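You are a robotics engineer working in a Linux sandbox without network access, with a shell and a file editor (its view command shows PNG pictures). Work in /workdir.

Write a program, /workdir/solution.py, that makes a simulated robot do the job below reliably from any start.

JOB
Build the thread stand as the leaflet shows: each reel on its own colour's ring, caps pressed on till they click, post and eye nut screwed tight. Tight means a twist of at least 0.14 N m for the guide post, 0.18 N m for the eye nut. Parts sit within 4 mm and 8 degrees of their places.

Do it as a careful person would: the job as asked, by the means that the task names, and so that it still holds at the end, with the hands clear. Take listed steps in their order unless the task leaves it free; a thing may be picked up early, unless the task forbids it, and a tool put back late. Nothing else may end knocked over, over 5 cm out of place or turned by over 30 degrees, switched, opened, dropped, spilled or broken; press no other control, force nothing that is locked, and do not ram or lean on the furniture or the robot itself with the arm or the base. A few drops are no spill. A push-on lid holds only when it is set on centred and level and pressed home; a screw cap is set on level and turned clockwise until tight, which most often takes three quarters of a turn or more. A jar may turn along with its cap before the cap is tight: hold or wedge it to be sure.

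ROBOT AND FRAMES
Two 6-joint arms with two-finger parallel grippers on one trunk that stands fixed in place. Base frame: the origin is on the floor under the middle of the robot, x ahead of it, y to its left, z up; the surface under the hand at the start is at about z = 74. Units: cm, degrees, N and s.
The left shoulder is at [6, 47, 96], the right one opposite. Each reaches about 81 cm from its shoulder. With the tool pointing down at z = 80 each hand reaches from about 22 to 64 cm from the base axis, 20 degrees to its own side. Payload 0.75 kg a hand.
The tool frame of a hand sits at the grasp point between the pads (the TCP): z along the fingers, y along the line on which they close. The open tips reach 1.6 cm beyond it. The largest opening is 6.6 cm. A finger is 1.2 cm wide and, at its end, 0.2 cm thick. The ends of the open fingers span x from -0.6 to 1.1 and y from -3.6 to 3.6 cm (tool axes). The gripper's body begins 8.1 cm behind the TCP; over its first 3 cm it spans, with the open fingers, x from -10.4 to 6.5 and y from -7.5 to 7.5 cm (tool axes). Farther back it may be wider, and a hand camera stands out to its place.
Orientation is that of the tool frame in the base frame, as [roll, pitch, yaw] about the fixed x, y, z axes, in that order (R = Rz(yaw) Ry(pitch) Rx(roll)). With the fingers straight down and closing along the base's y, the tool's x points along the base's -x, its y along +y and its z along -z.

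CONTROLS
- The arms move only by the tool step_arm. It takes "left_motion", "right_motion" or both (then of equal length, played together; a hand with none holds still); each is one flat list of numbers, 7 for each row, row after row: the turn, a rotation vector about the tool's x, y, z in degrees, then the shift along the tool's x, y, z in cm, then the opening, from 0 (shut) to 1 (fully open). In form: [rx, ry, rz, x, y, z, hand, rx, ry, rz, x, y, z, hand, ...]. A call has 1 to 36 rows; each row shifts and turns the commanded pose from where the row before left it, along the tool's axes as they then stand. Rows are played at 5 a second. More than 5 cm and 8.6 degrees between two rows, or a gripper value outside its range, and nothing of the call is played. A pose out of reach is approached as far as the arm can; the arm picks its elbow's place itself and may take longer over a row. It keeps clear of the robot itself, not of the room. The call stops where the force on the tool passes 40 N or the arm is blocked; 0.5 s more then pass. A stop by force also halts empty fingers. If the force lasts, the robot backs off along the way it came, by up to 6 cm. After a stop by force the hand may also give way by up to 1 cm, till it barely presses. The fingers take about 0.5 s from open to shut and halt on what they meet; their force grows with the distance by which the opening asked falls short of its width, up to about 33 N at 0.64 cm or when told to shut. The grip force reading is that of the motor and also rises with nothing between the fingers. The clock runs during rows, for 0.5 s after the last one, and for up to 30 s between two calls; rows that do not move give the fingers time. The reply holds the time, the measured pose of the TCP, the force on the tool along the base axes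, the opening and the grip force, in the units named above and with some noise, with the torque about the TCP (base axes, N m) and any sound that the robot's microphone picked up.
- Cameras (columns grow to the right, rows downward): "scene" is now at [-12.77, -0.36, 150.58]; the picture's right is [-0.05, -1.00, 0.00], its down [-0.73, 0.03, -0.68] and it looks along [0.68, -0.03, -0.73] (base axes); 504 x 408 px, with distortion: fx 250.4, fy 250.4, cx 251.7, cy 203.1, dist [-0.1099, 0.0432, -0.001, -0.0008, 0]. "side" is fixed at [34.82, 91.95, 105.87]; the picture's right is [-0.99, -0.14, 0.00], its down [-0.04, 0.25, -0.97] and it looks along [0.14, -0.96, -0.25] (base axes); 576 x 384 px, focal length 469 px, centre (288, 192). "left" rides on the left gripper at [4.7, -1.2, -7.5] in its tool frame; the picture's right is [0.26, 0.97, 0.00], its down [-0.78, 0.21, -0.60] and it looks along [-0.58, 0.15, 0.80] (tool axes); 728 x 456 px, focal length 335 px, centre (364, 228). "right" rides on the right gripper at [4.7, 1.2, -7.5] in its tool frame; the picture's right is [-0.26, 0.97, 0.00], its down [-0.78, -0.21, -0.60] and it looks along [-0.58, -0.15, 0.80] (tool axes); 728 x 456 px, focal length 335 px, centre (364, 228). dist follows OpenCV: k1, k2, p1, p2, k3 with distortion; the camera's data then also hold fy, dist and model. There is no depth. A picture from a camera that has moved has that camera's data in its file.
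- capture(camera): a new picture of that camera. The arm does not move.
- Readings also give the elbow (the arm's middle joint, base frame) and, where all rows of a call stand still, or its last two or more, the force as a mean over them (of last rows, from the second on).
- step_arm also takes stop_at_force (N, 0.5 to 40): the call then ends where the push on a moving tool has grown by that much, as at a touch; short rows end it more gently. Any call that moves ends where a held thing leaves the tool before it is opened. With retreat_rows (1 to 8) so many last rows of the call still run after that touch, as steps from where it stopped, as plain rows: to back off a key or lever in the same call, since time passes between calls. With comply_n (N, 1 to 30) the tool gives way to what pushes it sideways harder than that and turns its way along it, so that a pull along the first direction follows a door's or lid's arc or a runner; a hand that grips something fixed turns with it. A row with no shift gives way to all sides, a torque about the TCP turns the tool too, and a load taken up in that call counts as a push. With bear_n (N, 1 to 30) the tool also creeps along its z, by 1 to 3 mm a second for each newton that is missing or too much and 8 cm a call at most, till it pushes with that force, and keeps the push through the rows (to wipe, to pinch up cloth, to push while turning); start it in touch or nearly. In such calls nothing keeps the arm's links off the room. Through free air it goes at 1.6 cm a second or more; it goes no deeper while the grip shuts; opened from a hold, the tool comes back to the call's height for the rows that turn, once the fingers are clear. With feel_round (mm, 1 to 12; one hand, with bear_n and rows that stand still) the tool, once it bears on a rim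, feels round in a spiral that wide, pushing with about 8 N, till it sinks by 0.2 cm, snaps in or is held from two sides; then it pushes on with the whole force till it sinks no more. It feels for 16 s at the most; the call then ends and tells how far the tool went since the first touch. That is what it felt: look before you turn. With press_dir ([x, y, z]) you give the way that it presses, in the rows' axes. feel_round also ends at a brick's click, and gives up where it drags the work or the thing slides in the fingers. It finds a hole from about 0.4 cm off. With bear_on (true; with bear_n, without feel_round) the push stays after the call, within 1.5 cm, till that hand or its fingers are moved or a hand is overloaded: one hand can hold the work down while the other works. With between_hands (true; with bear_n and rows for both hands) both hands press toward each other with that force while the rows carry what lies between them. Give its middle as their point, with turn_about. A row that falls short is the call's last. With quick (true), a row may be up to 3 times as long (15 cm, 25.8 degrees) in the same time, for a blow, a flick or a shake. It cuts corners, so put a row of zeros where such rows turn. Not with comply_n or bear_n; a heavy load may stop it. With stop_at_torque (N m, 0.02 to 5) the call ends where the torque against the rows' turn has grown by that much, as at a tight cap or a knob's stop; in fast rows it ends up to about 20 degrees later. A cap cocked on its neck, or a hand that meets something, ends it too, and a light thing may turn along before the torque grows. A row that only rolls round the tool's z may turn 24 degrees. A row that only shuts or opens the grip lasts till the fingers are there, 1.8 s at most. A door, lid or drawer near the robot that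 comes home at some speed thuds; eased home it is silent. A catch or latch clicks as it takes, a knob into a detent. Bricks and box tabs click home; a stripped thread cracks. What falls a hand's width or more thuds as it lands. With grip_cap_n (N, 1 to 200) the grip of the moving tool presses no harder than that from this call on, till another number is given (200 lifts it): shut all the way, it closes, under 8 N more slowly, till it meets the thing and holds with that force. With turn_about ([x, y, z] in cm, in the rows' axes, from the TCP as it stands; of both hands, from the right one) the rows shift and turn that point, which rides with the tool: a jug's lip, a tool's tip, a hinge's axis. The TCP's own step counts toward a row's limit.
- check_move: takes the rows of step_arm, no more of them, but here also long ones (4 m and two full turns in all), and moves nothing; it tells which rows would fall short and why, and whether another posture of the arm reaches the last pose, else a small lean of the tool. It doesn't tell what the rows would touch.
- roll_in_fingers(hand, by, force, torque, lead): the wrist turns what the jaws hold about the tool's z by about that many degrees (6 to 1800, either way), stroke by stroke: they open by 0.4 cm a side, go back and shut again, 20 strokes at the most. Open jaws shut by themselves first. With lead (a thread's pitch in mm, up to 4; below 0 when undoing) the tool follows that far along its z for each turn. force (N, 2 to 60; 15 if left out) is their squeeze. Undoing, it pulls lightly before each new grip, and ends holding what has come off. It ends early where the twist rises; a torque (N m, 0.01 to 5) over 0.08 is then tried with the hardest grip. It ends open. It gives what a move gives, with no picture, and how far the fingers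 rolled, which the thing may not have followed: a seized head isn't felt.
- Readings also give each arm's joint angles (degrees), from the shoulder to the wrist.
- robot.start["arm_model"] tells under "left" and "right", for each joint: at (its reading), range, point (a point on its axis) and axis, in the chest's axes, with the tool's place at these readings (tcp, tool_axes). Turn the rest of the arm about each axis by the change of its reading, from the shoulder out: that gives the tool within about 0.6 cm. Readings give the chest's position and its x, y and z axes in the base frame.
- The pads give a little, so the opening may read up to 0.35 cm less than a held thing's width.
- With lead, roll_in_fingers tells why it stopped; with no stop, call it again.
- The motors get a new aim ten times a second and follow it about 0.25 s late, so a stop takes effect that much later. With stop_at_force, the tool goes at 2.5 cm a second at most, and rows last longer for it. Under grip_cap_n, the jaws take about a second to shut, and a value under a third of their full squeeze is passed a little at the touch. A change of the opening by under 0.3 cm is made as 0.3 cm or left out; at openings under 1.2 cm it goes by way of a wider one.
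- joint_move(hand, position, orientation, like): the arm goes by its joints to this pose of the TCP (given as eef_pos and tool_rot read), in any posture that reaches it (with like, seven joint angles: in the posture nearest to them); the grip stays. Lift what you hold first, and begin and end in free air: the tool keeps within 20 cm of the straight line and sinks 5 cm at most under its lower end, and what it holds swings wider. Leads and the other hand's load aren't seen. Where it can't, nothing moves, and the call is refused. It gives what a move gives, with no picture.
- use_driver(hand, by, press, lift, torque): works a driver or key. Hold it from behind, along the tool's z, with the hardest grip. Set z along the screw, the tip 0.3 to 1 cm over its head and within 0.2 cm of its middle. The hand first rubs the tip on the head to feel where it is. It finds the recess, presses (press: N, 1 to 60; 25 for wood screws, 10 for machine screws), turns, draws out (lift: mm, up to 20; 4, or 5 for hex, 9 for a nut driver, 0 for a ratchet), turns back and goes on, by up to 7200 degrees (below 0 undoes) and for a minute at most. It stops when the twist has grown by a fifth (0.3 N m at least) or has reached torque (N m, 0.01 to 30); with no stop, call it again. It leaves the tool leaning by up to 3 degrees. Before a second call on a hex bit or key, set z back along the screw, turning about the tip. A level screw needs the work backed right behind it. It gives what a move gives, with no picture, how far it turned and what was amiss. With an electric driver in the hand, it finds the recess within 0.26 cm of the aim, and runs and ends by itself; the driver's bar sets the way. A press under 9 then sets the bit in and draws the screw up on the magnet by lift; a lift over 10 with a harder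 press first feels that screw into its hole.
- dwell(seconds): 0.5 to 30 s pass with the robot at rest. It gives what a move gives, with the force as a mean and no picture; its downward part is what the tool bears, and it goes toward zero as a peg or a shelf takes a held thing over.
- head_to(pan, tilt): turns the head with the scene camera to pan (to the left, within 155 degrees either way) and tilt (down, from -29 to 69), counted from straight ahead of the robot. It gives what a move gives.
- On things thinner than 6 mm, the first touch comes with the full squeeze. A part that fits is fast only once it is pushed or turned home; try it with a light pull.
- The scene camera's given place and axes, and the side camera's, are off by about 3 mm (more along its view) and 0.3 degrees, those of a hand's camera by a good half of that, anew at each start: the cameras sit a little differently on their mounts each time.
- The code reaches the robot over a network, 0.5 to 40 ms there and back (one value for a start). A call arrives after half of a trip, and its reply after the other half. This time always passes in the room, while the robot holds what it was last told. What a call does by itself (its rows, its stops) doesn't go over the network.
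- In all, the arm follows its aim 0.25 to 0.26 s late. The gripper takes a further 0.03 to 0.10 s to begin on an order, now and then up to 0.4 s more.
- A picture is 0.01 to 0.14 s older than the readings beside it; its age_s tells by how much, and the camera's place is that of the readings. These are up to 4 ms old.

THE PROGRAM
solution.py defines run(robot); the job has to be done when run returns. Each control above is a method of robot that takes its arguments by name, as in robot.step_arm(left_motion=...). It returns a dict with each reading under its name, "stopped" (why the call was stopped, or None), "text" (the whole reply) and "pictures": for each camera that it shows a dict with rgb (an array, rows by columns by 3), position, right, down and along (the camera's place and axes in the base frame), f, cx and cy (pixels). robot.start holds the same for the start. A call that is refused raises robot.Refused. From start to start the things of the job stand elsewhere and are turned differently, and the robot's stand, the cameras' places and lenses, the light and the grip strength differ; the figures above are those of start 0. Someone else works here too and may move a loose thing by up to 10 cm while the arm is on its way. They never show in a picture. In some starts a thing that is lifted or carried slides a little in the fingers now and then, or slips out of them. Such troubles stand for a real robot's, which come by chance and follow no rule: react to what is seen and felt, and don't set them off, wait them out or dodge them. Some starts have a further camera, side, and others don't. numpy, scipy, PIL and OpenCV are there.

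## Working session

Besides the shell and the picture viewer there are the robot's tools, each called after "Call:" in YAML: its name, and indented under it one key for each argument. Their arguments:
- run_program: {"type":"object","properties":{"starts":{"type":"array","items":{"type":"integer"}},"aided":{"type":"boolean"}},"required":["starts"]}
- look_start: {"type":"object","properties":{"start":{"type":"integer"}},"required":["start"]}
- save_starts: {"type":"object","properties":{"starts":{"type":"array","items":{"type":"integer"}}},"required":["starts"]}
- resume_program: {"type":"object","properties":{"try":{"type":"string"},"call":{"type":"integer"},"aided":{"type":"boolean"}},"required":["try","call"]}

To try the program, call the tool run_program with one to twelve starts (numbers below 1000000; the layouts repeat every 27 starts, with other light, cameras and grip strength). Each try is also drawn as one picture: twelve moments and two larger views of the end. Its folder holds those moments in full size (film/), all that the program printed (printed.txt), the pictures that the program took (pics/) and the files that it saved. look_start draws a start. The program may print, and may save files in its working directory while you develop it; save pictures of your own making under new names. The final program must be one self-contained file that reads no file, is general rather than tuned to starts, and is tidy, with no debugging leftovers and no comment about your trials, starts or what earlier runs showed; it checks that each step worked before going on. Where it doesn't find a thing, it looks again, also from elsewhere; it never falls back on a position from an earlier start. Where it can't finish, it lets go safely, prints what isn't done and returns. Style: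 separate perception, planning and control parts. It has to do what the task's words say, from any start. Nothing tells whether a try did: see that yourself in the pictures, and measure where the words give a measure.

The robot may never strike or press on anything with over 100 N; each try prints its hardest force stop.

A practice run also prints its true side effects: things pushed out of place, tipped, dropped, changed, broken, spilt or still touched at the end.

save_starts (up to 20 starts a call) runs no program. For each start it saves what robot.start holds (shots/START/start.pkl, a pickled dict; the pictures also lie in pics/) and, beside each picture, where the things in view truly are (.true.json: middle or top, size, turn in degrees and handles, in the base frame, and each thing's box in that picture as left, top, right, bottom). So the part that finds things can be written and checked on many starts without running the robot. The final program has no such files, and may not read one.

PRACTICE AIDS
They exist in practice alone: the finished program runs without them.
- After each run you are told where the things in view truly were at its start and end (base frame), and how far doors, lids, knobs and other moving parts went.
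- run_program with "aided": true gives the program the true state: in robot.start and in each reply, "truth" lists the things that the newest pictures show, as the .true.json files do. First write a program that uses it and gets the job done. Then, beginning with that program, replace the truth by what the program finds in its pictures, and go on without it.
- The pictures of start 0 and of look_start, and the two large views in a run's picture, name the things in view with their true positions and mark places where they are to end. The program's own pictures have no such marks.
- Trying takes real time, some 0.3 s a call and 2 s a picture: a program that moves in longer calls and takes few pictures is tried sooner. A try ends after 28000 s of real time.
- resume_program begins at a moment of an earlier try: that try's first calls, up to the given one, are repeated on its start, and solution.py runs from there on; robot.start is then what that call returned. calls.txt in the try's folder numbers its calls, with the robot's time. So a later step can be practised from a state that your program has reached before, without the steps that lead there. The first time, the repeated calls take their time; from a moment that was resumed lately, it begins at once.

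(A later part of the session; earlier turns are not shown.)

```bash
cd /workdir; for s in 279 285 287 295 281; do echo == $s; awk '/take nut/{f=1} f' runs/020_start$s/log.txt | sed -e "s/\['stopped in row.*//; s/; the commanded pose is now the measured one//; s/| end r [^TF]*//; s/hover r [^|]*|//" | cut -c1-260 | grep -v "recover\|seen eye\|    held\|    left"; done
```

```text
== 279
#745 t1271 take nut right [54.52 -40.04 76.30] [0.43 0.89 -0.16] lean 39 pitch 59 hold [0.00 0.00 0.55]
      in hand #753 t1294 moved [-0.21 -0.05 0.27] 0.8 deg
#753 t1294 set_down [47.96 -25.69 76.34] [0.50 -0.87 0.00] lean 29
      TRUTH #754 eye nut [48.1, -26.0, 79.5] 88
#761 t1309 take nut right [47.86 -25.84 76.28] [0.49 -0.87 -0.01] lean 48 pitch -42 hold [0.75 0.00 0.65]
#770 t1339 set_down [52.05 -37.66 76.65] [0.00 0.00 1.00] lean 42
#779 t1357 take nut right [51.65 -37.36 76.60] [0.00 0.00 1.00] lean 0 pitch 0 hold [0.35 0.00 0.30]
#789 t1382 enter eye nut lean 0
    #803 t1404  peck r -0.06 t 0.09 z -0.24 True sunk 0.22
#812 t1416 screw eye nut lift 0.50
 *0.10    #821 t1434 stroke [41.17 -6.73 93.63] idle 0.10 0.09 0.11 0.10 0.13 0.11 0.10 0.10 -> False j6 150 w 2.4
    #835 t1458 stroke [41.21 -6.69 93.49] idle 0.10 0.15 *0.10 0.13 0.15 0.14 0.12 0.12 0.13 -> False j6 150 w 2.4
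    #849 t1480 stroke [41.30 -6.67 93.68] idle 0.11 0.13 0.14 0.12 0.14 0.13 0.13 0.15 -> False j6 150 w 2.4
    #861 t1501 stroke [41.25 -6.59 93.44] idle 0.12 0.12 0.15 0.09 0.14 0.12 0.12 0.10 -> False j6 150 w 2.4
    #873 t1522 stroke [41.26 -6.69 93.47] idle 0.12 0.10 0.10 0.11 0.13 0.10 0.09 0.11 -> False j6 150 w 2.4
    #887 t1546 stroke [41.33 -6.60 93.27] idle 0.12 0.14 0.11 0.11 0.14 0.11 0.18 *0.14 0.10 -> False j6 150 w 2.4
    #904 t1573 stroke [41.18 -6.69 93.36] idle 0.12!!! Setback: the fingers missed the nut.
#911 t1583 screw eye nut lift 0.02
 *0.09    #922 t1604 stroke [41.29 -6.64 93.18] idle 0.09 0.15 *0.11 0.13 0.13 0.11 0.10 0.11 0.10 -> False j6 150 w 2.4
    #938 t1630 stroke [41.26 -6.57 93.33] idle 0.10 0.13 0.10 0.10 0.13 0.13 0.14 0.08 -> False j6 150 w 2.4
    #951 t1652 stroke [41.32 -6.66 93.32] idle 0.11 0.20 *0.16 0.27 *0.23 TIGHTEN 0.34 *0.26 0.38 *0.30 0.31 *0.28 0.30 *0.25 0.24 0.24 0.23 0.17 0.18 0.14 0.29 0.39 *0.29 0.39 *0.34 0.41 *0.38 0.37 -> True j6 -20 w 2.4
!!! The thread stand is built.
== 285
#891 t1506 take nut right [49.18 -33.63 76.32] [0.30 0.95 -0.03] lean 37 pitch 54 hold [0.03 0.00 0.51]
      in hand #899 t1530 moved [-0.17 -0.04 0.10] 0.2 deg
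#899 t1530 set_down [50.43 -31.65 76.65] [0.00 0.00 1.00] lean 54
#908 t1547 take nut right [50.27 -31.55 76.61] [0.00 -0.00 1.00] lean 0 pitch 0 hold [0.35 0.00 0.30]
#917 t1573 enter eye nut lean 0
    #929 t1591  peck r 0.00 t 0.11 z -0.14 False sunk -0.04
    #942 t1608  peck r 0.02 t -0.08 z 0.06 False sunk -0.28
    #951 t1619  peck r 0.19 t -0.05 z 0.00 False sunk -0.26
    #958 t1627  peck r -0.13 t 0.13 z -0.15 False sunk -0.08
    #964 t1633  peck r -0.05 t 0.05 z -0.15 False sunk -0.09
    #972 t1643  peck r -0.04 t 0.06 z -0.13 False sunk -0.12
    #980 t1652  peck r 0.29 t -0.09 z 0.04 False sunk -0.29
    #992 t1668  peck r -0.04 t 0.07 z -0.15 False sunk -0.09
    #1002 t1681  peck r 0.26 t -0.21 z 0.07 False sunk -0.32
    #1011 t1692  peck r -0.14 t -0.02 z -0.13 False sunk -0.10
    #1021 t1704  peck r 0.20 t -0.11 z 0.10 False sunk -0.33
    #1032 t1718  peck r -0.13 t 0.06 z -0.14 False sunk -0.11
    #1043 t1732  peck r 0.20 t 0.20 z 0.05 False sunk -0.32
    #1052 t1743  peck r -0.25 t -0.19 z 0.09 False sunk -0.33
!!! Setback: the nut won't go in.
#1058 t1749 set_down [50.43 -31.65 76.65] [0.00 0.00 1.00] lean 2
#1071 t1776 take nut right [50.22 -31.54 76.63] [0.00 0.00 1.00] lean 0 pitch 0 hold [0.35 0.00 0.30]
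#1081 t1796 enter eye nut lean 0
    #1089 t1808  peck r -0.08 t 0.13 z -0.10 True sunk 0.20
#1094 t1814 screw eye nut lift 0.51
 *0.09    #1101 t1825 stroke [35.47 -2.02 93.68] idle 0.09 0.09 0.13 0.13 0.12 0.13 0.12 0.16 -> False j6 150 w 2.41
    #1112 t1844 stroke [35.48 -2.01 93.60] idle 0.12 0.10 0.10 0.13 0.13 0.13 0.10 0.14 -> False j6 150 w 2.41
    #1123 t1864 stroke [35.50 -2.03 93.50] idle 0.13 0.14 0.12 0.12 0.15 0.11 0.13 0.13 -> False j6 150 w 2.41
    #1134 t1883 stroke [35.45 -2.03 93.43] idle 0.13 0.14 0.13 0.14 0.13 0.10 0.13 0.14 -> False j6 150 w 2.41
    #1145 t1902 stroke [35.46 -1.98 93.39] idle 0.13 0.12 0.13 0.14 0.10 0.07 0.12 0.10 -> False j6 150 w 2.41
    #1156 t1921 stroke [35.48 -2.05 93.13] idle 0.13 0.11 0.13 0.11 0.13 0.15 0.14 0.12 -> False j6 150 w 2.41
    #1167 t1940 stroke [35.53 -1.95 93.15] idle 0.13 0.13 0.15 0.13 0.15 0.14 0.14 0.13 -> False j6 150 w 2.41
    #1182 t1965 stroke [35.41 -1.93 92.99] idle 0.13 0.09 0.11 0.10 0.11 0.13 0.16 0.23 *0.20 TIGHTEN 0.36 *0.29 0.41 *0.33 0.46 *0.37 0.44 *0.38 0.41 *0.33 0.38 -> True j6 168 w 2.45
!!! The thread stand is built.
== 287
#733 t1230 take nut right [44.10 -35.58 75.46] [0.00 0.00 1.00] lean 0 pitch 0 hold [0.35 0.00 0.30]
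#743 t1254 enter eye nut lean 0
    #754 t1270  peck r -0.08 t 0.05 z -0.08 False sunk -0.01
    #761 t1279  peck r -0.04 t 0.04 z -0.11 False sunk -0.01
    #771 t1291  peck r -0.09 t 0.05 z -0.12 False sunk -0.01
    #780 t1303  peck r -0.18 t -0.10 z -0.11 False sunk -0.05
    #790 t1315  peck r 0.09 t 0.05 z 0.39 False sunk -0.54
      in hand #795 t1320 moved [-0.06 0.01 0.31] 3.3 deg
    #802 t1331  peck r -0.07 t -0.07 z -0.14 False sunk -0.34
    #808 t1338  peck r 0.19 t 0.06 z 0.13 False sunk -0.58
    #817 t1349  peck r -0.04 t 0.01 z -0.09 False sunk -0.37
    #829 t1365  peck r -0.04 t 0.01 z -0.11 False sunk -0.39
      trim failed #843 t1384
!!! Setback: the nut isn't between the fingers as it should be.
#856 t1399 screw eye nut lift 0.59
 *0.08    #867 t1419 stroke [35.69 -3.37 93.61] idle 0.08 0.08 0.12 0.08 0.11 0.04 0.07 0.08 -> False j6 150 w 2.42
    #881 t1444 stroke [35.65 -3.23 93.53] idle 0.08 0.11 0.09 0.07 0.09 0.10 0.11 0.11 -> False j6 150 w 2.42
    #894 t1466 stroke [35.71 -3.39 93.45] idle 0.09 0.13 0.12 0.11 0.06 0.07 0.13 0.10 -> False j6 150 w 2.42
    #906 t1487 stroke [35.76 -3.38 93.63] idle 0.09 0.13 0.13 0.10 0.09 0.11 0.13 0.11 -> False j6 150 w 2.42
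    #918 t1508 stroke [35.76 -3.34 93.31] idle 0.10 0.09 0.13 0.13 0.12 0.09 0.12 0.11 -> False j6 150 w 2.42
    #932 t1532 stroke [35.73 -3.26 93.37] idle 0.11 0.10 0.09 0.10 0.11 0.10 0.10 0.07 -> False j6 150 w 2.42
    #945 t1554 stroke [35.79 -3.34 93.34] idle 0.10 0.11 0.09 0.11 0.15 0.11 0.10 0.25 *0.19 TIGHTEN 0.21 *0.20 0.29 *0.22 0.33 *0.25 0.33 *0.27 0.34 *0.30 0.33 *0.28 -> False j6 168 w 2.42
    #978 t1593 stroke [35.77 -3.32 93.28] idle 0.10 0.28 *0.22 TIGHTEN 0.33 *0.27 0.34 *0.26 0.28 *0.23 0.29 *0.22 0.23 0.16 0.16 0.10 0.21 0.28 *0.25 0.40 *0.33 0.33 0.22 0.27 0.23 -> False j6 -59 w 2.44
    #1015 t1630 stroke [35.74 -3.32 93.18] idle 0.10 0.24 *0.22 TIGHTEN 0.40 *0.32 0.34 *0.28 0.31 0.28 0.25 0.18 0.21 0.17 0.14 0.25 0.33 *0.26 0.34 *0.30 0.33 *0.28 0.29 0.28 -> False j6 -59 w 2.44
    #1052 t1669 stroke [35.73 -3.27 93.27] idle 0.10 0.17 *0.14 0.18 *0.17 0.09 0.19 *0.19 TIGHTEN 0.25 *0.22 0.20 0.21 0.16 0.10 0.20 0.23 *0.23 0.38 *0.32 0.31 0.32 *0.28 0.18 0.23 0.21 0.18 0.07 -> False j6 72 w 2.4
    #1095 t1717 stroke [35.70 -3.33 93.03] idle 0.11 0.16 *0.12 0.20 *0.18 TIGHTEN 0.24 *0.21 0.24 *0.20 0.21 *0.16 0.11 0.09 0.19 0.30 *0.27 0.36 *0.32 0.30 0.34 *0.32 0.20 0.18 0.21 0.20 0.28 -> False j6 -16 w 2.35
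    #1134 t1756 stroke [35.79 -3.33 93.25] idle 0.10 0.06 0.20 *0.17 0.12   #1141 step_arm stopped in row 4 (right hand): the held thing left the tool 
!!! Setback: the right hand stopped: stopped in row 4 (right hand): the held thing left the tool.
#1147 t1774 screw eye nut lift 0.00
#1153 t1788 relocated [34.86 -4.25 78.30] -95.5
!!! Setback: the base wasn't where it had been.
#1156 t1791 screw eye nut lift -0.00
 *0.08    #1165 t1808 stroke [34.87 -4.24 93.06] idle 0.08 0.11 0.30 *0.25 TIGHTEN 0.31 *0.29 0.33 *0.28 0.18 0.20 0.23 0.27 0.34 *0.30 0.35 *0.30 0.04 0.06 0.10 0.17 0.15   #1193 step_arm stopped in row 2 (right hand): the held thing left the tool 
!!! Setback: the right hand stopped: stopped in row 2 (right hand): the held thing left the tool.
#1199 t1844 screw eye nut lift -0.00
#1205 t1858 relocated [34.40 -5.44 78.30] -95.1
!!! Setback: the base wasn't where it had been.
#1208 t1861 screw eye nut lift -0.00
 *0.06    #1220 t1883 stroke [34.38 -5.43 93.19] idle 0.07 0.14 *0.12 0.23 *0.19 TIGHTEN 0.31 *0.28 0.25 0.19 0.21 0.16 0.02 0.12 0.33 *0.27 0.38 *0.33 0.36 *0.32 0.37 *0.29 0.33 0.09 0.13 0.17 -> True j6 -16 w 2.38
!!! The thread stand is built.
== 295
#686 t1227 take nut right [59.30 -33.40 75.39] [-0.09 0.99 0.14] lean 21 pitch 59 hold [-0.17 0.00 0.80]
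#696 t1251 set_down [49.18 -28.69 76.34] [0.50 -0.87 0.00] lean 28
#705 t1268 take nut right [48.74 -28.58 76.21] [0.50 -0.87 0.00] lean 47 pitch -42 hold [0.75 0.00 0.65]
#714 t1300 set_down [49.18 -28.69 76.65] [0.00 0.00 1.00] lean 42
#723 t1317 take nut right [49.07 -28.70 76.60] [0.00 0.00 1.00] lean 0 pitch 0 hold [0.35 0.00 0.30]
#733 t1343 enter eye nut lean 0
    #744 t1359  peck r 0.07 t -0.06 z -0.11 False sunk -0.01
    #752 t1369  peck r -0.04 t -0.04 z 0.02 False sunk -0.17
    #758 t1376  peck r 0.10 t -0.01 z -0.19 False sunk 0.02
    #765 t1384  peck r -0.12 t 0.07 z 0.03 False sunk -0.19
    #771 t1390  peck r 0.10 t -0.07 z -0.20 False sunk -0.00
    #778 t1398  peck r -0.03 t -0.13 z -0.02 False sunk -0.20
    #786 t1408  peck r 0.12 t -0.10 z -0.18 False sunk -0.02
    #796 t1421  peck r -0.10 t -0.04 z -0.00 False sunk -0.22
    #804 t1430  peck r 0.07 t -0.23 z -0.01 False sunk -0.21
    #811 t1438  peck r -0.06 t -0.02 z -0.24 False sunk -0.00
    #818 t1447  peck r 0.28 t -0.10 z -0.01 False sunk -0.23
    #825 t1455  peck r -0.16 t 0.06 z -0.20 False sunk -0.02
    #832 t1463  peck r 0.05 t 0.19 z 0.00 False sunk -0.22
    #839 t1471  peck r -0.05 t -0.17 z 0.05 False sunk -0.23
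!!! Setback: the nut won't go in.
#845 t1478 set_down [49.18 -28.69 76.65] [0.00 0.00 1.00] lean 4
#857 t1504 take nut right [49.17 -28.32 76.64] [0.00 -0.00 1.00] lean 0 pitch 0 hold [0.35 0.00 0.30]
#865 t1526 enter eye nut lean 0
    #877 t1544  peck r -0.11 t 0.11 z -0.22 True sunk 0.21
#882 t1550 screw eye nut lift 0.51
 *0.09    #889 t1562 stroke [41.16 -7.33 93.60] idle 0.09 0.09 0.04 0.09 0.09 0.10 0.10 0.08 -> False j6 150 w 2.39
    #900 t1581 stroke [41.14 -7.42 93.63] idle 0.09 0.10 0.13 0.09 0.09 0.09 0.13 0.07 -> False j6 150 w 2.42
    #911 t1601 stroke [41.14 -7.36 93.50] idle 0.09 0.09 0.10 0.13 0.05 0.04 0.11 0.10 -> False j6 150 w 2.42
    #922 t1620 stroke [41.18 -7.30 93.43] idle 0.09 0.10 0.13 0.12 0.08 0.10 0.10 0.11 -> False j6 150 w 2.42
    #933 t1640 stroke [41.25 -7.40 93.31] idle 0.10 0.07 0.17 *0.12 0.10 0.10 0.11 0.07 0.12 -> False j6 150 w 2.42
    #946 t1660 stroke [41.25 -7.36 93.25] idle 0.10 0.10 0.15 *0.10 0.09 0.11 0.08 0.08 0.09 -> False j6 150 w 2.42
    #959 t1681 stroke [41.18 -7.38 93.21] idle 0.09 0.11 0.14 0.08 0.06 0.11 0.06 0.08 -> False j6 150 w 2.39
    #970 t1700 stroke [41.25 -7.39 93.19] idle 0.09 0.10 0.10 0.11 0.10 0.13 0.13 0.25 *0.21 TIGHTEN 0.42 *0.33 0.45 *0.37 0.46 *0.38 -> True j6 159 w 2.39
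!!! The thread stand is built.
== 281
#826 t1409 take nut right [51.06 -34.81 74.88] [-0.77 0.38 -0.51] lean 11 pitch -114 hold [1.26 0.00 1.51]
#836 t1438 set_down [48.13 -26.11 76.34] [-0.50 0.87 0.00] lean 23
#844 t1450 take nut right [47.75 -26.17 76.31] [-0.50 0.86 0.02] lean 46 pitch -42 hold [0.75 0.00 0.65]
#853 t1477 set_down [48.13 -26.11 76.65] [0.00 0.00 1.00] lean 43
#861 t1492 take nut right [47.65 -26.16 76.77] [-0.00 0.00 1.00] lean 0 pitch 0 hold [0.35 0.00 0.30]
#873 t1522 enter eye nut lean 0
    #884 t1541  peck r 0.06 t -0.19 z -0.13 True sunk 0.20
!!! Setback: the eye nut isn't seen in its place.
#896 t1560 take nut right [35.33 -0.70 94.86] [-0.01 -0.01 1.00] lean 6 pitch 6 hold [0.27 0.00 0.30]
      trim failed #906 t1577
#909 t1580 enter eye nut lean 6
    #925 t1602  peck r -0.16 t 0.05 z -0.16 True sunk 0.19
#931 t1613 screw eye nut lift 0.49
 *0.09    #941 t1635 stroke [35.33 -0.68 93.74] idle 0.09 0.12 0.10 0.10 0.08 0.11 0.11 0.08 -> False j6 150 w 2.45
    #956 t1662 stroke [35.42 -0.54 93.53] idle 0.10 0.10 0.10 0.11 0.13 0.08 0.05 0.10 -> False j6 150 w 2.41
    #969 t1684 stroke [35.33 -0.61 93.48] idle 0.10 0.10 0.10 0.07 0.10 0.13 0.12 0.11 -> False j6 150 w 2.41
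    #982 t1707 stroke [35.39 -0.62 93.43] idle 0.10 0.11 0.08 0.09 0.11 0.08 0.09 0.09 -> False j6 150 w 2.41
    #996 t1732 stroke [35.34 -0.73 93.36] idle 0.10 0.11 0.13 0.15 *0.12 0.10 0.12 0.10 0.09 -> False j6 150 w 2.39
    #1017 t1765 stroke [35.31 -0.61 93.22] idle 0.10 0.13 0.11 0.10 0.11 0.09 0.11 0.09 -> False j6 150 w 2.41
    #1035 t1796 stroke [35.35 -0.66 93.12] idle 0.10 0.10 0.11 0.09 0.11 0.29 *0.22 TIGHTEN 0.29 *0.25 0.33 *0.27 0.39 *0.32 0.45 *0.36 0.46 *0.38 0.45 *0.38 0.43 *0.39 -> True j6 89 w 2.39
!!! The thread stand is built.
```

```bash
cd /workdir; ls; wc -l src/*; ls runs | tail -30
```

```text
dev
pics
runs
shots
solution.py
src
src_019
start0
view
    24 src/a_head.py
   158 src/b_kin.py
   391 src/c_shapes.py
   129 src/e_view.py
   158 src/f_find.py
   272 src/g_loose.py
   127 src/h_plan.py
   242 src/i_grasp.py
   237 src/m_hand.py
   241 src/p_job.py
   164 src/q_work.py
   202 src/r_build.py
    77 src/s_main.py
  2422 total
011_start128
011_start129
011_start133
012_start0
012_start18
012_start4
013_start0
013_start18
013_start4
014_start18
015_start0
016_start0
017_start18
018_start0
018_start18
019_start200
019_start201
019_start202
019_start203
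019_start204
019_start205
020_start271
020_start279
020_start280
020_start281
020_start285
020_start286
020_start287
020_start291
020_start295
```

```bash
cd /workdir; cat src/a_head.py src/r_build.py src/s_main.py
```

```text
"""Builds the thread stand with a two-armed robot.

Units are cm, radians (degrees where named so) and newtons.  The file has five
parts: kinematics, shapes, perception, planning and control; the job is at the end.
"""
import collections
import copy
import functools
import itertools
import math

import cv2
import numpy as np
from numpy.lib.stride_tricks import sliding_window_view
from scipy.optimize import least_squares
from scipy.spatial import ConvexHull
from scipy.spatial.transform import Rotation

UP = np.array([0.0, 0.0, 1.0])
SIDES = ("left", "right")


class Trouble(Exception):
    """A step didn't work."""


class Builder(Mover):
    """Puts the parts into their seats."""

    PUSH = {SPINDLE: 14, REEL: 6, CAP: 28, POST: 4, DISC: 4}                        # N
    PLAY = {SPINDLE: 0.3, REEL: 0.5, CAP: 0.4, POST: 0.82, DISC: 0.35, NUT: 0.6}    # how high a part may stay when it is in
    SEARCH = 0.11 * np.array([(0, 0), (0, 0), (1, 0), (-1, 0), (0, 1), (0, -1), (1, 1), (-1, -1), (1, -1), (-1, 1),
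                              (2, 0), (-2, 0), (0, 2), (0, -2)])
    SCREW_HOLD = {POST: 11.6, NUT: 0.45}    # the fingertips' height over the part's lower end
    SCREW_AXIS = np.array([0.45, 0, 1.5])   # the point of the tool that stays on the screw's axis
    STROKE = np.radians(150)                # how far the wrist turns to either side
    TIGHT = {POST: 0.14, NUT: 0.18}         # N m

    def sight_seat(self, hand, seat, views):
        """Take a picture, and find in it the seat and the part that is to go there."""
        views.append(hand.look())
        self.check_held(hand, views[-1])
        self.refit_base(views[-2:])
        if seat.host:
            host = copy.copy(seat.host.part)
            screens = self.bench.screens(seat.host.part) + self.carried(views[-1])
            fit = Fit(host, views[-2:], screens, [0.1, 0.1, 0.03, 0.02, 0.02, 0.001], (6, 4, 3, 2))
            if fit.support > 0.4:
                seat.host.part = host

    def push_in(self, hand, seat, rim):
        """Lower the held part from just over the seat's mouth.  True if it went in.  `rim`
        is the fingertips' height with the nut on the post's tip, as that goes in only a little."""
        tip, mouth = hand.held.along(0), seat.mouth()[2]
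        hand.peck(tip, mouth - 0.6)
        if seat.shape is NUT:
            return hand.place(Gripper.PAD)[2] < rim - 0.13
        if hand.place(tip)[2] > mouth - 0.12:
            return False
        for _ in range(1 + (seat.shape is CAP)):
            hand.bear(tip, mouth - seat.depth, self.PUSH[seat.shape], lambda: hand.clicked, 0.8 if seat.shape is REEL else 0.35)
            hand.relax()
            if hand.clicked:
                return True
        if self.PUSH[seat.shape] > 10:
            self.check_held(hand, hand.look())
        return hand.place(hand.held.along(0))[2] < mouth - seat.depth + self.PLAY[seat.shape]

    def enter(self, hand, seat, q):
        """Get the held part into its seat, feeling round the place where that is seen."""
        R = hand.chain.pose(q)[1]
        hand.held = Part(seat.shape, hand.held.at, hand.held.axis * np.sign((R @ hand.held.axis)[2]), seat.kind)

        def over(shift):
            return tool_for(hand.held, seat.filled(seat.depth).placed(shift, np.eye(3)), R)

        def back_off():
            hand.relax()
            hand.line(hand.pose()[0] + (seat.mouth()[2] + 1.0 - hand.place(hand.held.along(0))[2]) * UP, step=0.6)

        p, R = over(0.4 * UP)
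        room, views, rim = self.room(), [], None
        back = standoff(hand.chain, room, room, hand.chain.solve(p, R), hand.width, 2.2, hand.held)
        self.move(hand, hand.chain.solve(p + back, R))
        self.sight_seat(hand, seat, views)
        hand.clicked, seat.unsure, seat.pressed = False, True, False
        if seat.shape is NUT:
            hand.line(*over(0.55 * R[:, 1] + 0.4 * UP), 1.0)
            hand.peck(hand.held.along(0), seat.mouth()[2] - 0.6)
            rim = hand.place(Gripper.PAD)[2]
            back_off()
        for ahead, aside in self.SEARCH:
            dip = hand.dip(hand.held.along(0))
            hand.line(*over(-0.4 * dip), 1.0)
            self.sight_seat(hand, seat, views)
            toward = unit((seat.mouth() - views[-1].at) * [1, 1, 0])
            p, R = over(ahead * toward + aside * np.cross(UP, toward) - 0.4 * dip)
            if hand.trim(p, R, hand.held.along(0), 0.15 if seat.shape is REEL else 0.05, 0.22, dip):
                seat.pressed = self.push_in(hand, seat, rim)
            if seat.pressed:
                return
            back_off()
        raise Trouble(f"the {seat.shape.name} won't go in")

    def start_thread(self, hand):
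        """Turn the part as it is held, as far as the hand can, so that its thread takes."""
        tip = hand.held.along(0)
        path = hand.chain.solve(*turning(hand.pose()[1], tip, hand.place(tip), np.radians(200), 0.25))
        good = (hand.chain.slack(path) > 0.02) & (self.room().clearance(hand.chain, path, hand.width, 0.8) > 0.3)
        path = path[np.logical_and.accumulate(good)]
        if len(path):
            hand.follow(path, free=False)

    def inspect(self, seat, views=()):
        """Note what the pictures show in a seat, taking more of them if need be.  A part
        that isn't in as it should be counts as loose.  True if it is in."""
        home = seat.filled()

        def is_there(fit):
            return fit.clear and (seat.pressed or fit.support > 0.55)

        def is_in(fit):
            return is_there(fit) and fit.thing.at[2] < home.at[2] + self.PLAY[seat.shape]

        fit = seen_in(seat, views) if views else None
        if not (fit and is_in(fit)):
            fit = seen_in(seat, self.look_at(home.along(seat.shape.length), 2, (16, 20), 0.6))
        seat.part, seat.unsure = None, False
        if is_in(fit) and (seat.pressed or seat.shape is not CAP):
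            seat.part = seat.filled(max(0.0, fit.thing.at[2] - home.at[2]) * (seat.shape in self.TIGHT))
            seat.done = seat.shape not in self.TIGHT
            self.bench.settle()
        elif is_there(fit):
            self.bench.add(fit.thing)
        return bool(seat.part)

    def insert(self, hand, seat, q):
        self.enter(hand, seat, q)
        if seat.shape in self.TIGHT:
            self.start_thread(hand)
        self.let_go(hand)
        if not self.inspect(seat, [hand.look()]):
            raise Trouble(f"the {seat} isn't seen in its place")

    def tighten(self, hand, at, idle, least):
        """Turn on with the whole grip, a little at a time, till the twist is well over the
        least or the fingers have slid over one of the part's ridges.  True if it got tight."""
        hand.grip(0)
        peak = 0
        for count in range(15):
            if peak > least + 0.1 or hand.goal[5] > self.STROKE + 0.3 or count > 6 and peak < 0.06:
                break
            hand.turn(self.SCREW_AXIS, at, np.radians(3))
            if hand.twist() - idle > peak:
                peak = max(peak, hand.twist(3) - idle)
        return peak > least + 0.05

    def stroke(self, hand, shape, at, idle):
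        """One turn of the wrist with a grip that slips before it strains the thread.  `idle`
        gathers the twists read while the part runs freely.  True if it got tight."""
        if abs(hand.grip(0, 20) - 2 * shape.radius) > 0.35:
            raise Trouble(f"the fingers missed the {shape.name}")
        while hand.goal[5] < self.STROKE - 0.1:
            hand.turn(self.SCREW_AXIS, at, min(np.radians(44), self.STROKE - hand.goal[5]), 0.015)
            at = at - 0.015 * UP
            if hand.twist() - np.median(idle) > 0.05 and hand.twist(3) - np.median(idle) > 0.07:
                return self.tighten(hand, at, np.median(idle), self.TIGHT[shape])
            idle.append(hand.twist())
        return False

    def screw(self, seat):
        """Turn a part that has been started on its thread till it is tight."""
        hand = min(self.hands, key=lambda hand: np.linalg.norm(seat.mouth() - hand.chain.shoulder))
        heading = math.atan2(*(seat.mouth() - hand.chain.shoulder)[1::-1])
        hand.opening = opening_for(seat.shape)

        def over(roll, height=0.0):
            R = tool_rot(heading - roll, 0.0)
            return seat.part.along(self.SCREW_HOLD[seat.shape]) + height * UP - R @ self.SCREW_AXIS, R

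        self.move(hand, hand.joints_for(*over(0, 4)))
        view = hand.look()
        self.refit_base([view])
        fit = seen_in(seat, [view])
        if fit.clear:
            seat.part = Part(seat.shape, [*fit.thing.at[:2], seat.part.at[2]], UP, seat.kind)
        hand.line(*over(0), 1.2)
        idle = []
        try:
            for _ in range(14):
                hand.turn(self.SCREW_AXIS, seat.part.along(self.SCREW_HOLD[seat.shape]), -self.STROKE - 0.15 - hand.goal[5])
                hand.trim(*over(-self.STROKE - 0.1), self.SCREW_AXIS, 0.08, 0.15)
                at = hand.place(self.SCREW_AXIS)
                hand.turn(self.SCREW_AXIS, at, 0.1)
                if not idle:
                    idle.append(max(0.07, hand.twist(3)))
                if self.stroke(hand, seat.shape, at, idle):
                    break
                hand.grip(opening_for(seat.shape))
                seat.part.at[2] = max(seat.filled().at[2], seat.part.at[2] - 0.08)
            else:
                raise Trouble(f"the {seat} doesn't get tight")
        finally:
            hand.relax()
            hand.grip(opening_for(seat.shape))
            self.draw_back(hand, seat.part)
        if not self.inspect(seat, [hand.look()]) or seat.part.at[2] > seat.filled().at[2] + 0.35:
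            raise Trouble(f"the {seat} is tight before it is home")
        seat.part, seat.done = seat.filled(), True

    def install(self, seat):
        """One stage of the work on a seat.  True once that is done."""
        parts = [part for part in self.bench.loose if part.kind == seat.kind]
        if seat.done:
            return True
        if seat.part:
            self.screw(seat)
        elif parts or self.laden():
            ready = self.carry(parts, seat)
            if ready:
                self.insert(ready[0], seat, ready[1])
        else:
            self.hunt()
            if all(part.kind != seat.kind for part in self.bench.loose) and not self.inspect(seat):
                raise Trouble(f"no {seat.shape.name} is to be found")
        return seat.done


class Job(Builder):
    """Goes through the leaflet's steps and deals with what goes wrong."""

    PATIENCE = 10   # setbacks that are borne at one seat
    SHIFT = 3600    # seconds after which no more work is begun

    def recover(self):
        """Get the hands clear, and find out how things stand after a setback."""
        unsure = [seat for seat in self.bench.seats if seat.unsure]
        for hand in self.hands:
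            hand.relax()
            if hand.held and unsure and hand.clicked:
                unsure[0].pressed = True
                self.let_go(hand)
            elif hand.held and not hand.has_part():
                self.let_go(hand)
            elif not self.is_parked(hand):
                hand.follow(rising(hand.chain, hand.goal, 3))
        for seat in unsure:
            if self.laden():
                self.carry([])
            self.inspect(seat)
        if not self.laden():
            self.trace()

    def persist(self, stage, *arguments, until=SHIFT):
        """Repeat a stage of work till it says that it is done."""
        setbacks, upset = 0, False
        while max(hand.reply["time"] for hand in self.hands) < until:
            try:
                if upset:
                    self.recover()
                upset = False
                if stage(*arguments):
                    return
            except Trouble as trouble:
                setbacks, upset = setbacks + 1, True
                if setbacks > self.PATIENCE:
                    raise
                print(f"Setback: {trouble}.")
        raise Trouble("the work takes too long")

    def build(self):
        self.find_bench()
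        self.persist(self.survey)
        for seat in self.bench.seats:
            if seat.shape not in (DISC, NUT):
                self.persist(self.bring_base_near)
            self.persist(self.install, seat)

    def leave(self):
        """Set down what is still held, and take the hands away."""
        hand = self.laden()
        if hand:
            q, rest = Relay(self.chains, self.bench, hand.held).then(hand.chain, hand.held)
            self.set_down(hand, rest, q)
        self.park(*self.hands)
        return True


def run(robot):
    job = Job(robot)
    try:
        job.build()
    except Trouble as trouble:
        print(f"Giving up: {trouble}.")
    if job.bench is None:
        print("Not done: the whole stand.")
        return
    try:
        job.persist(job.leave, until=np.inf)
    except Trouble as trouble:
        print(f"The hands aren't clear: {trouble}.")
    undone = [str(seat) for seat in job.bench.seats if not seat.done]
    print("Not done: " + ", ".join(undone) + "." if undone else "The thread stand is built.")
```

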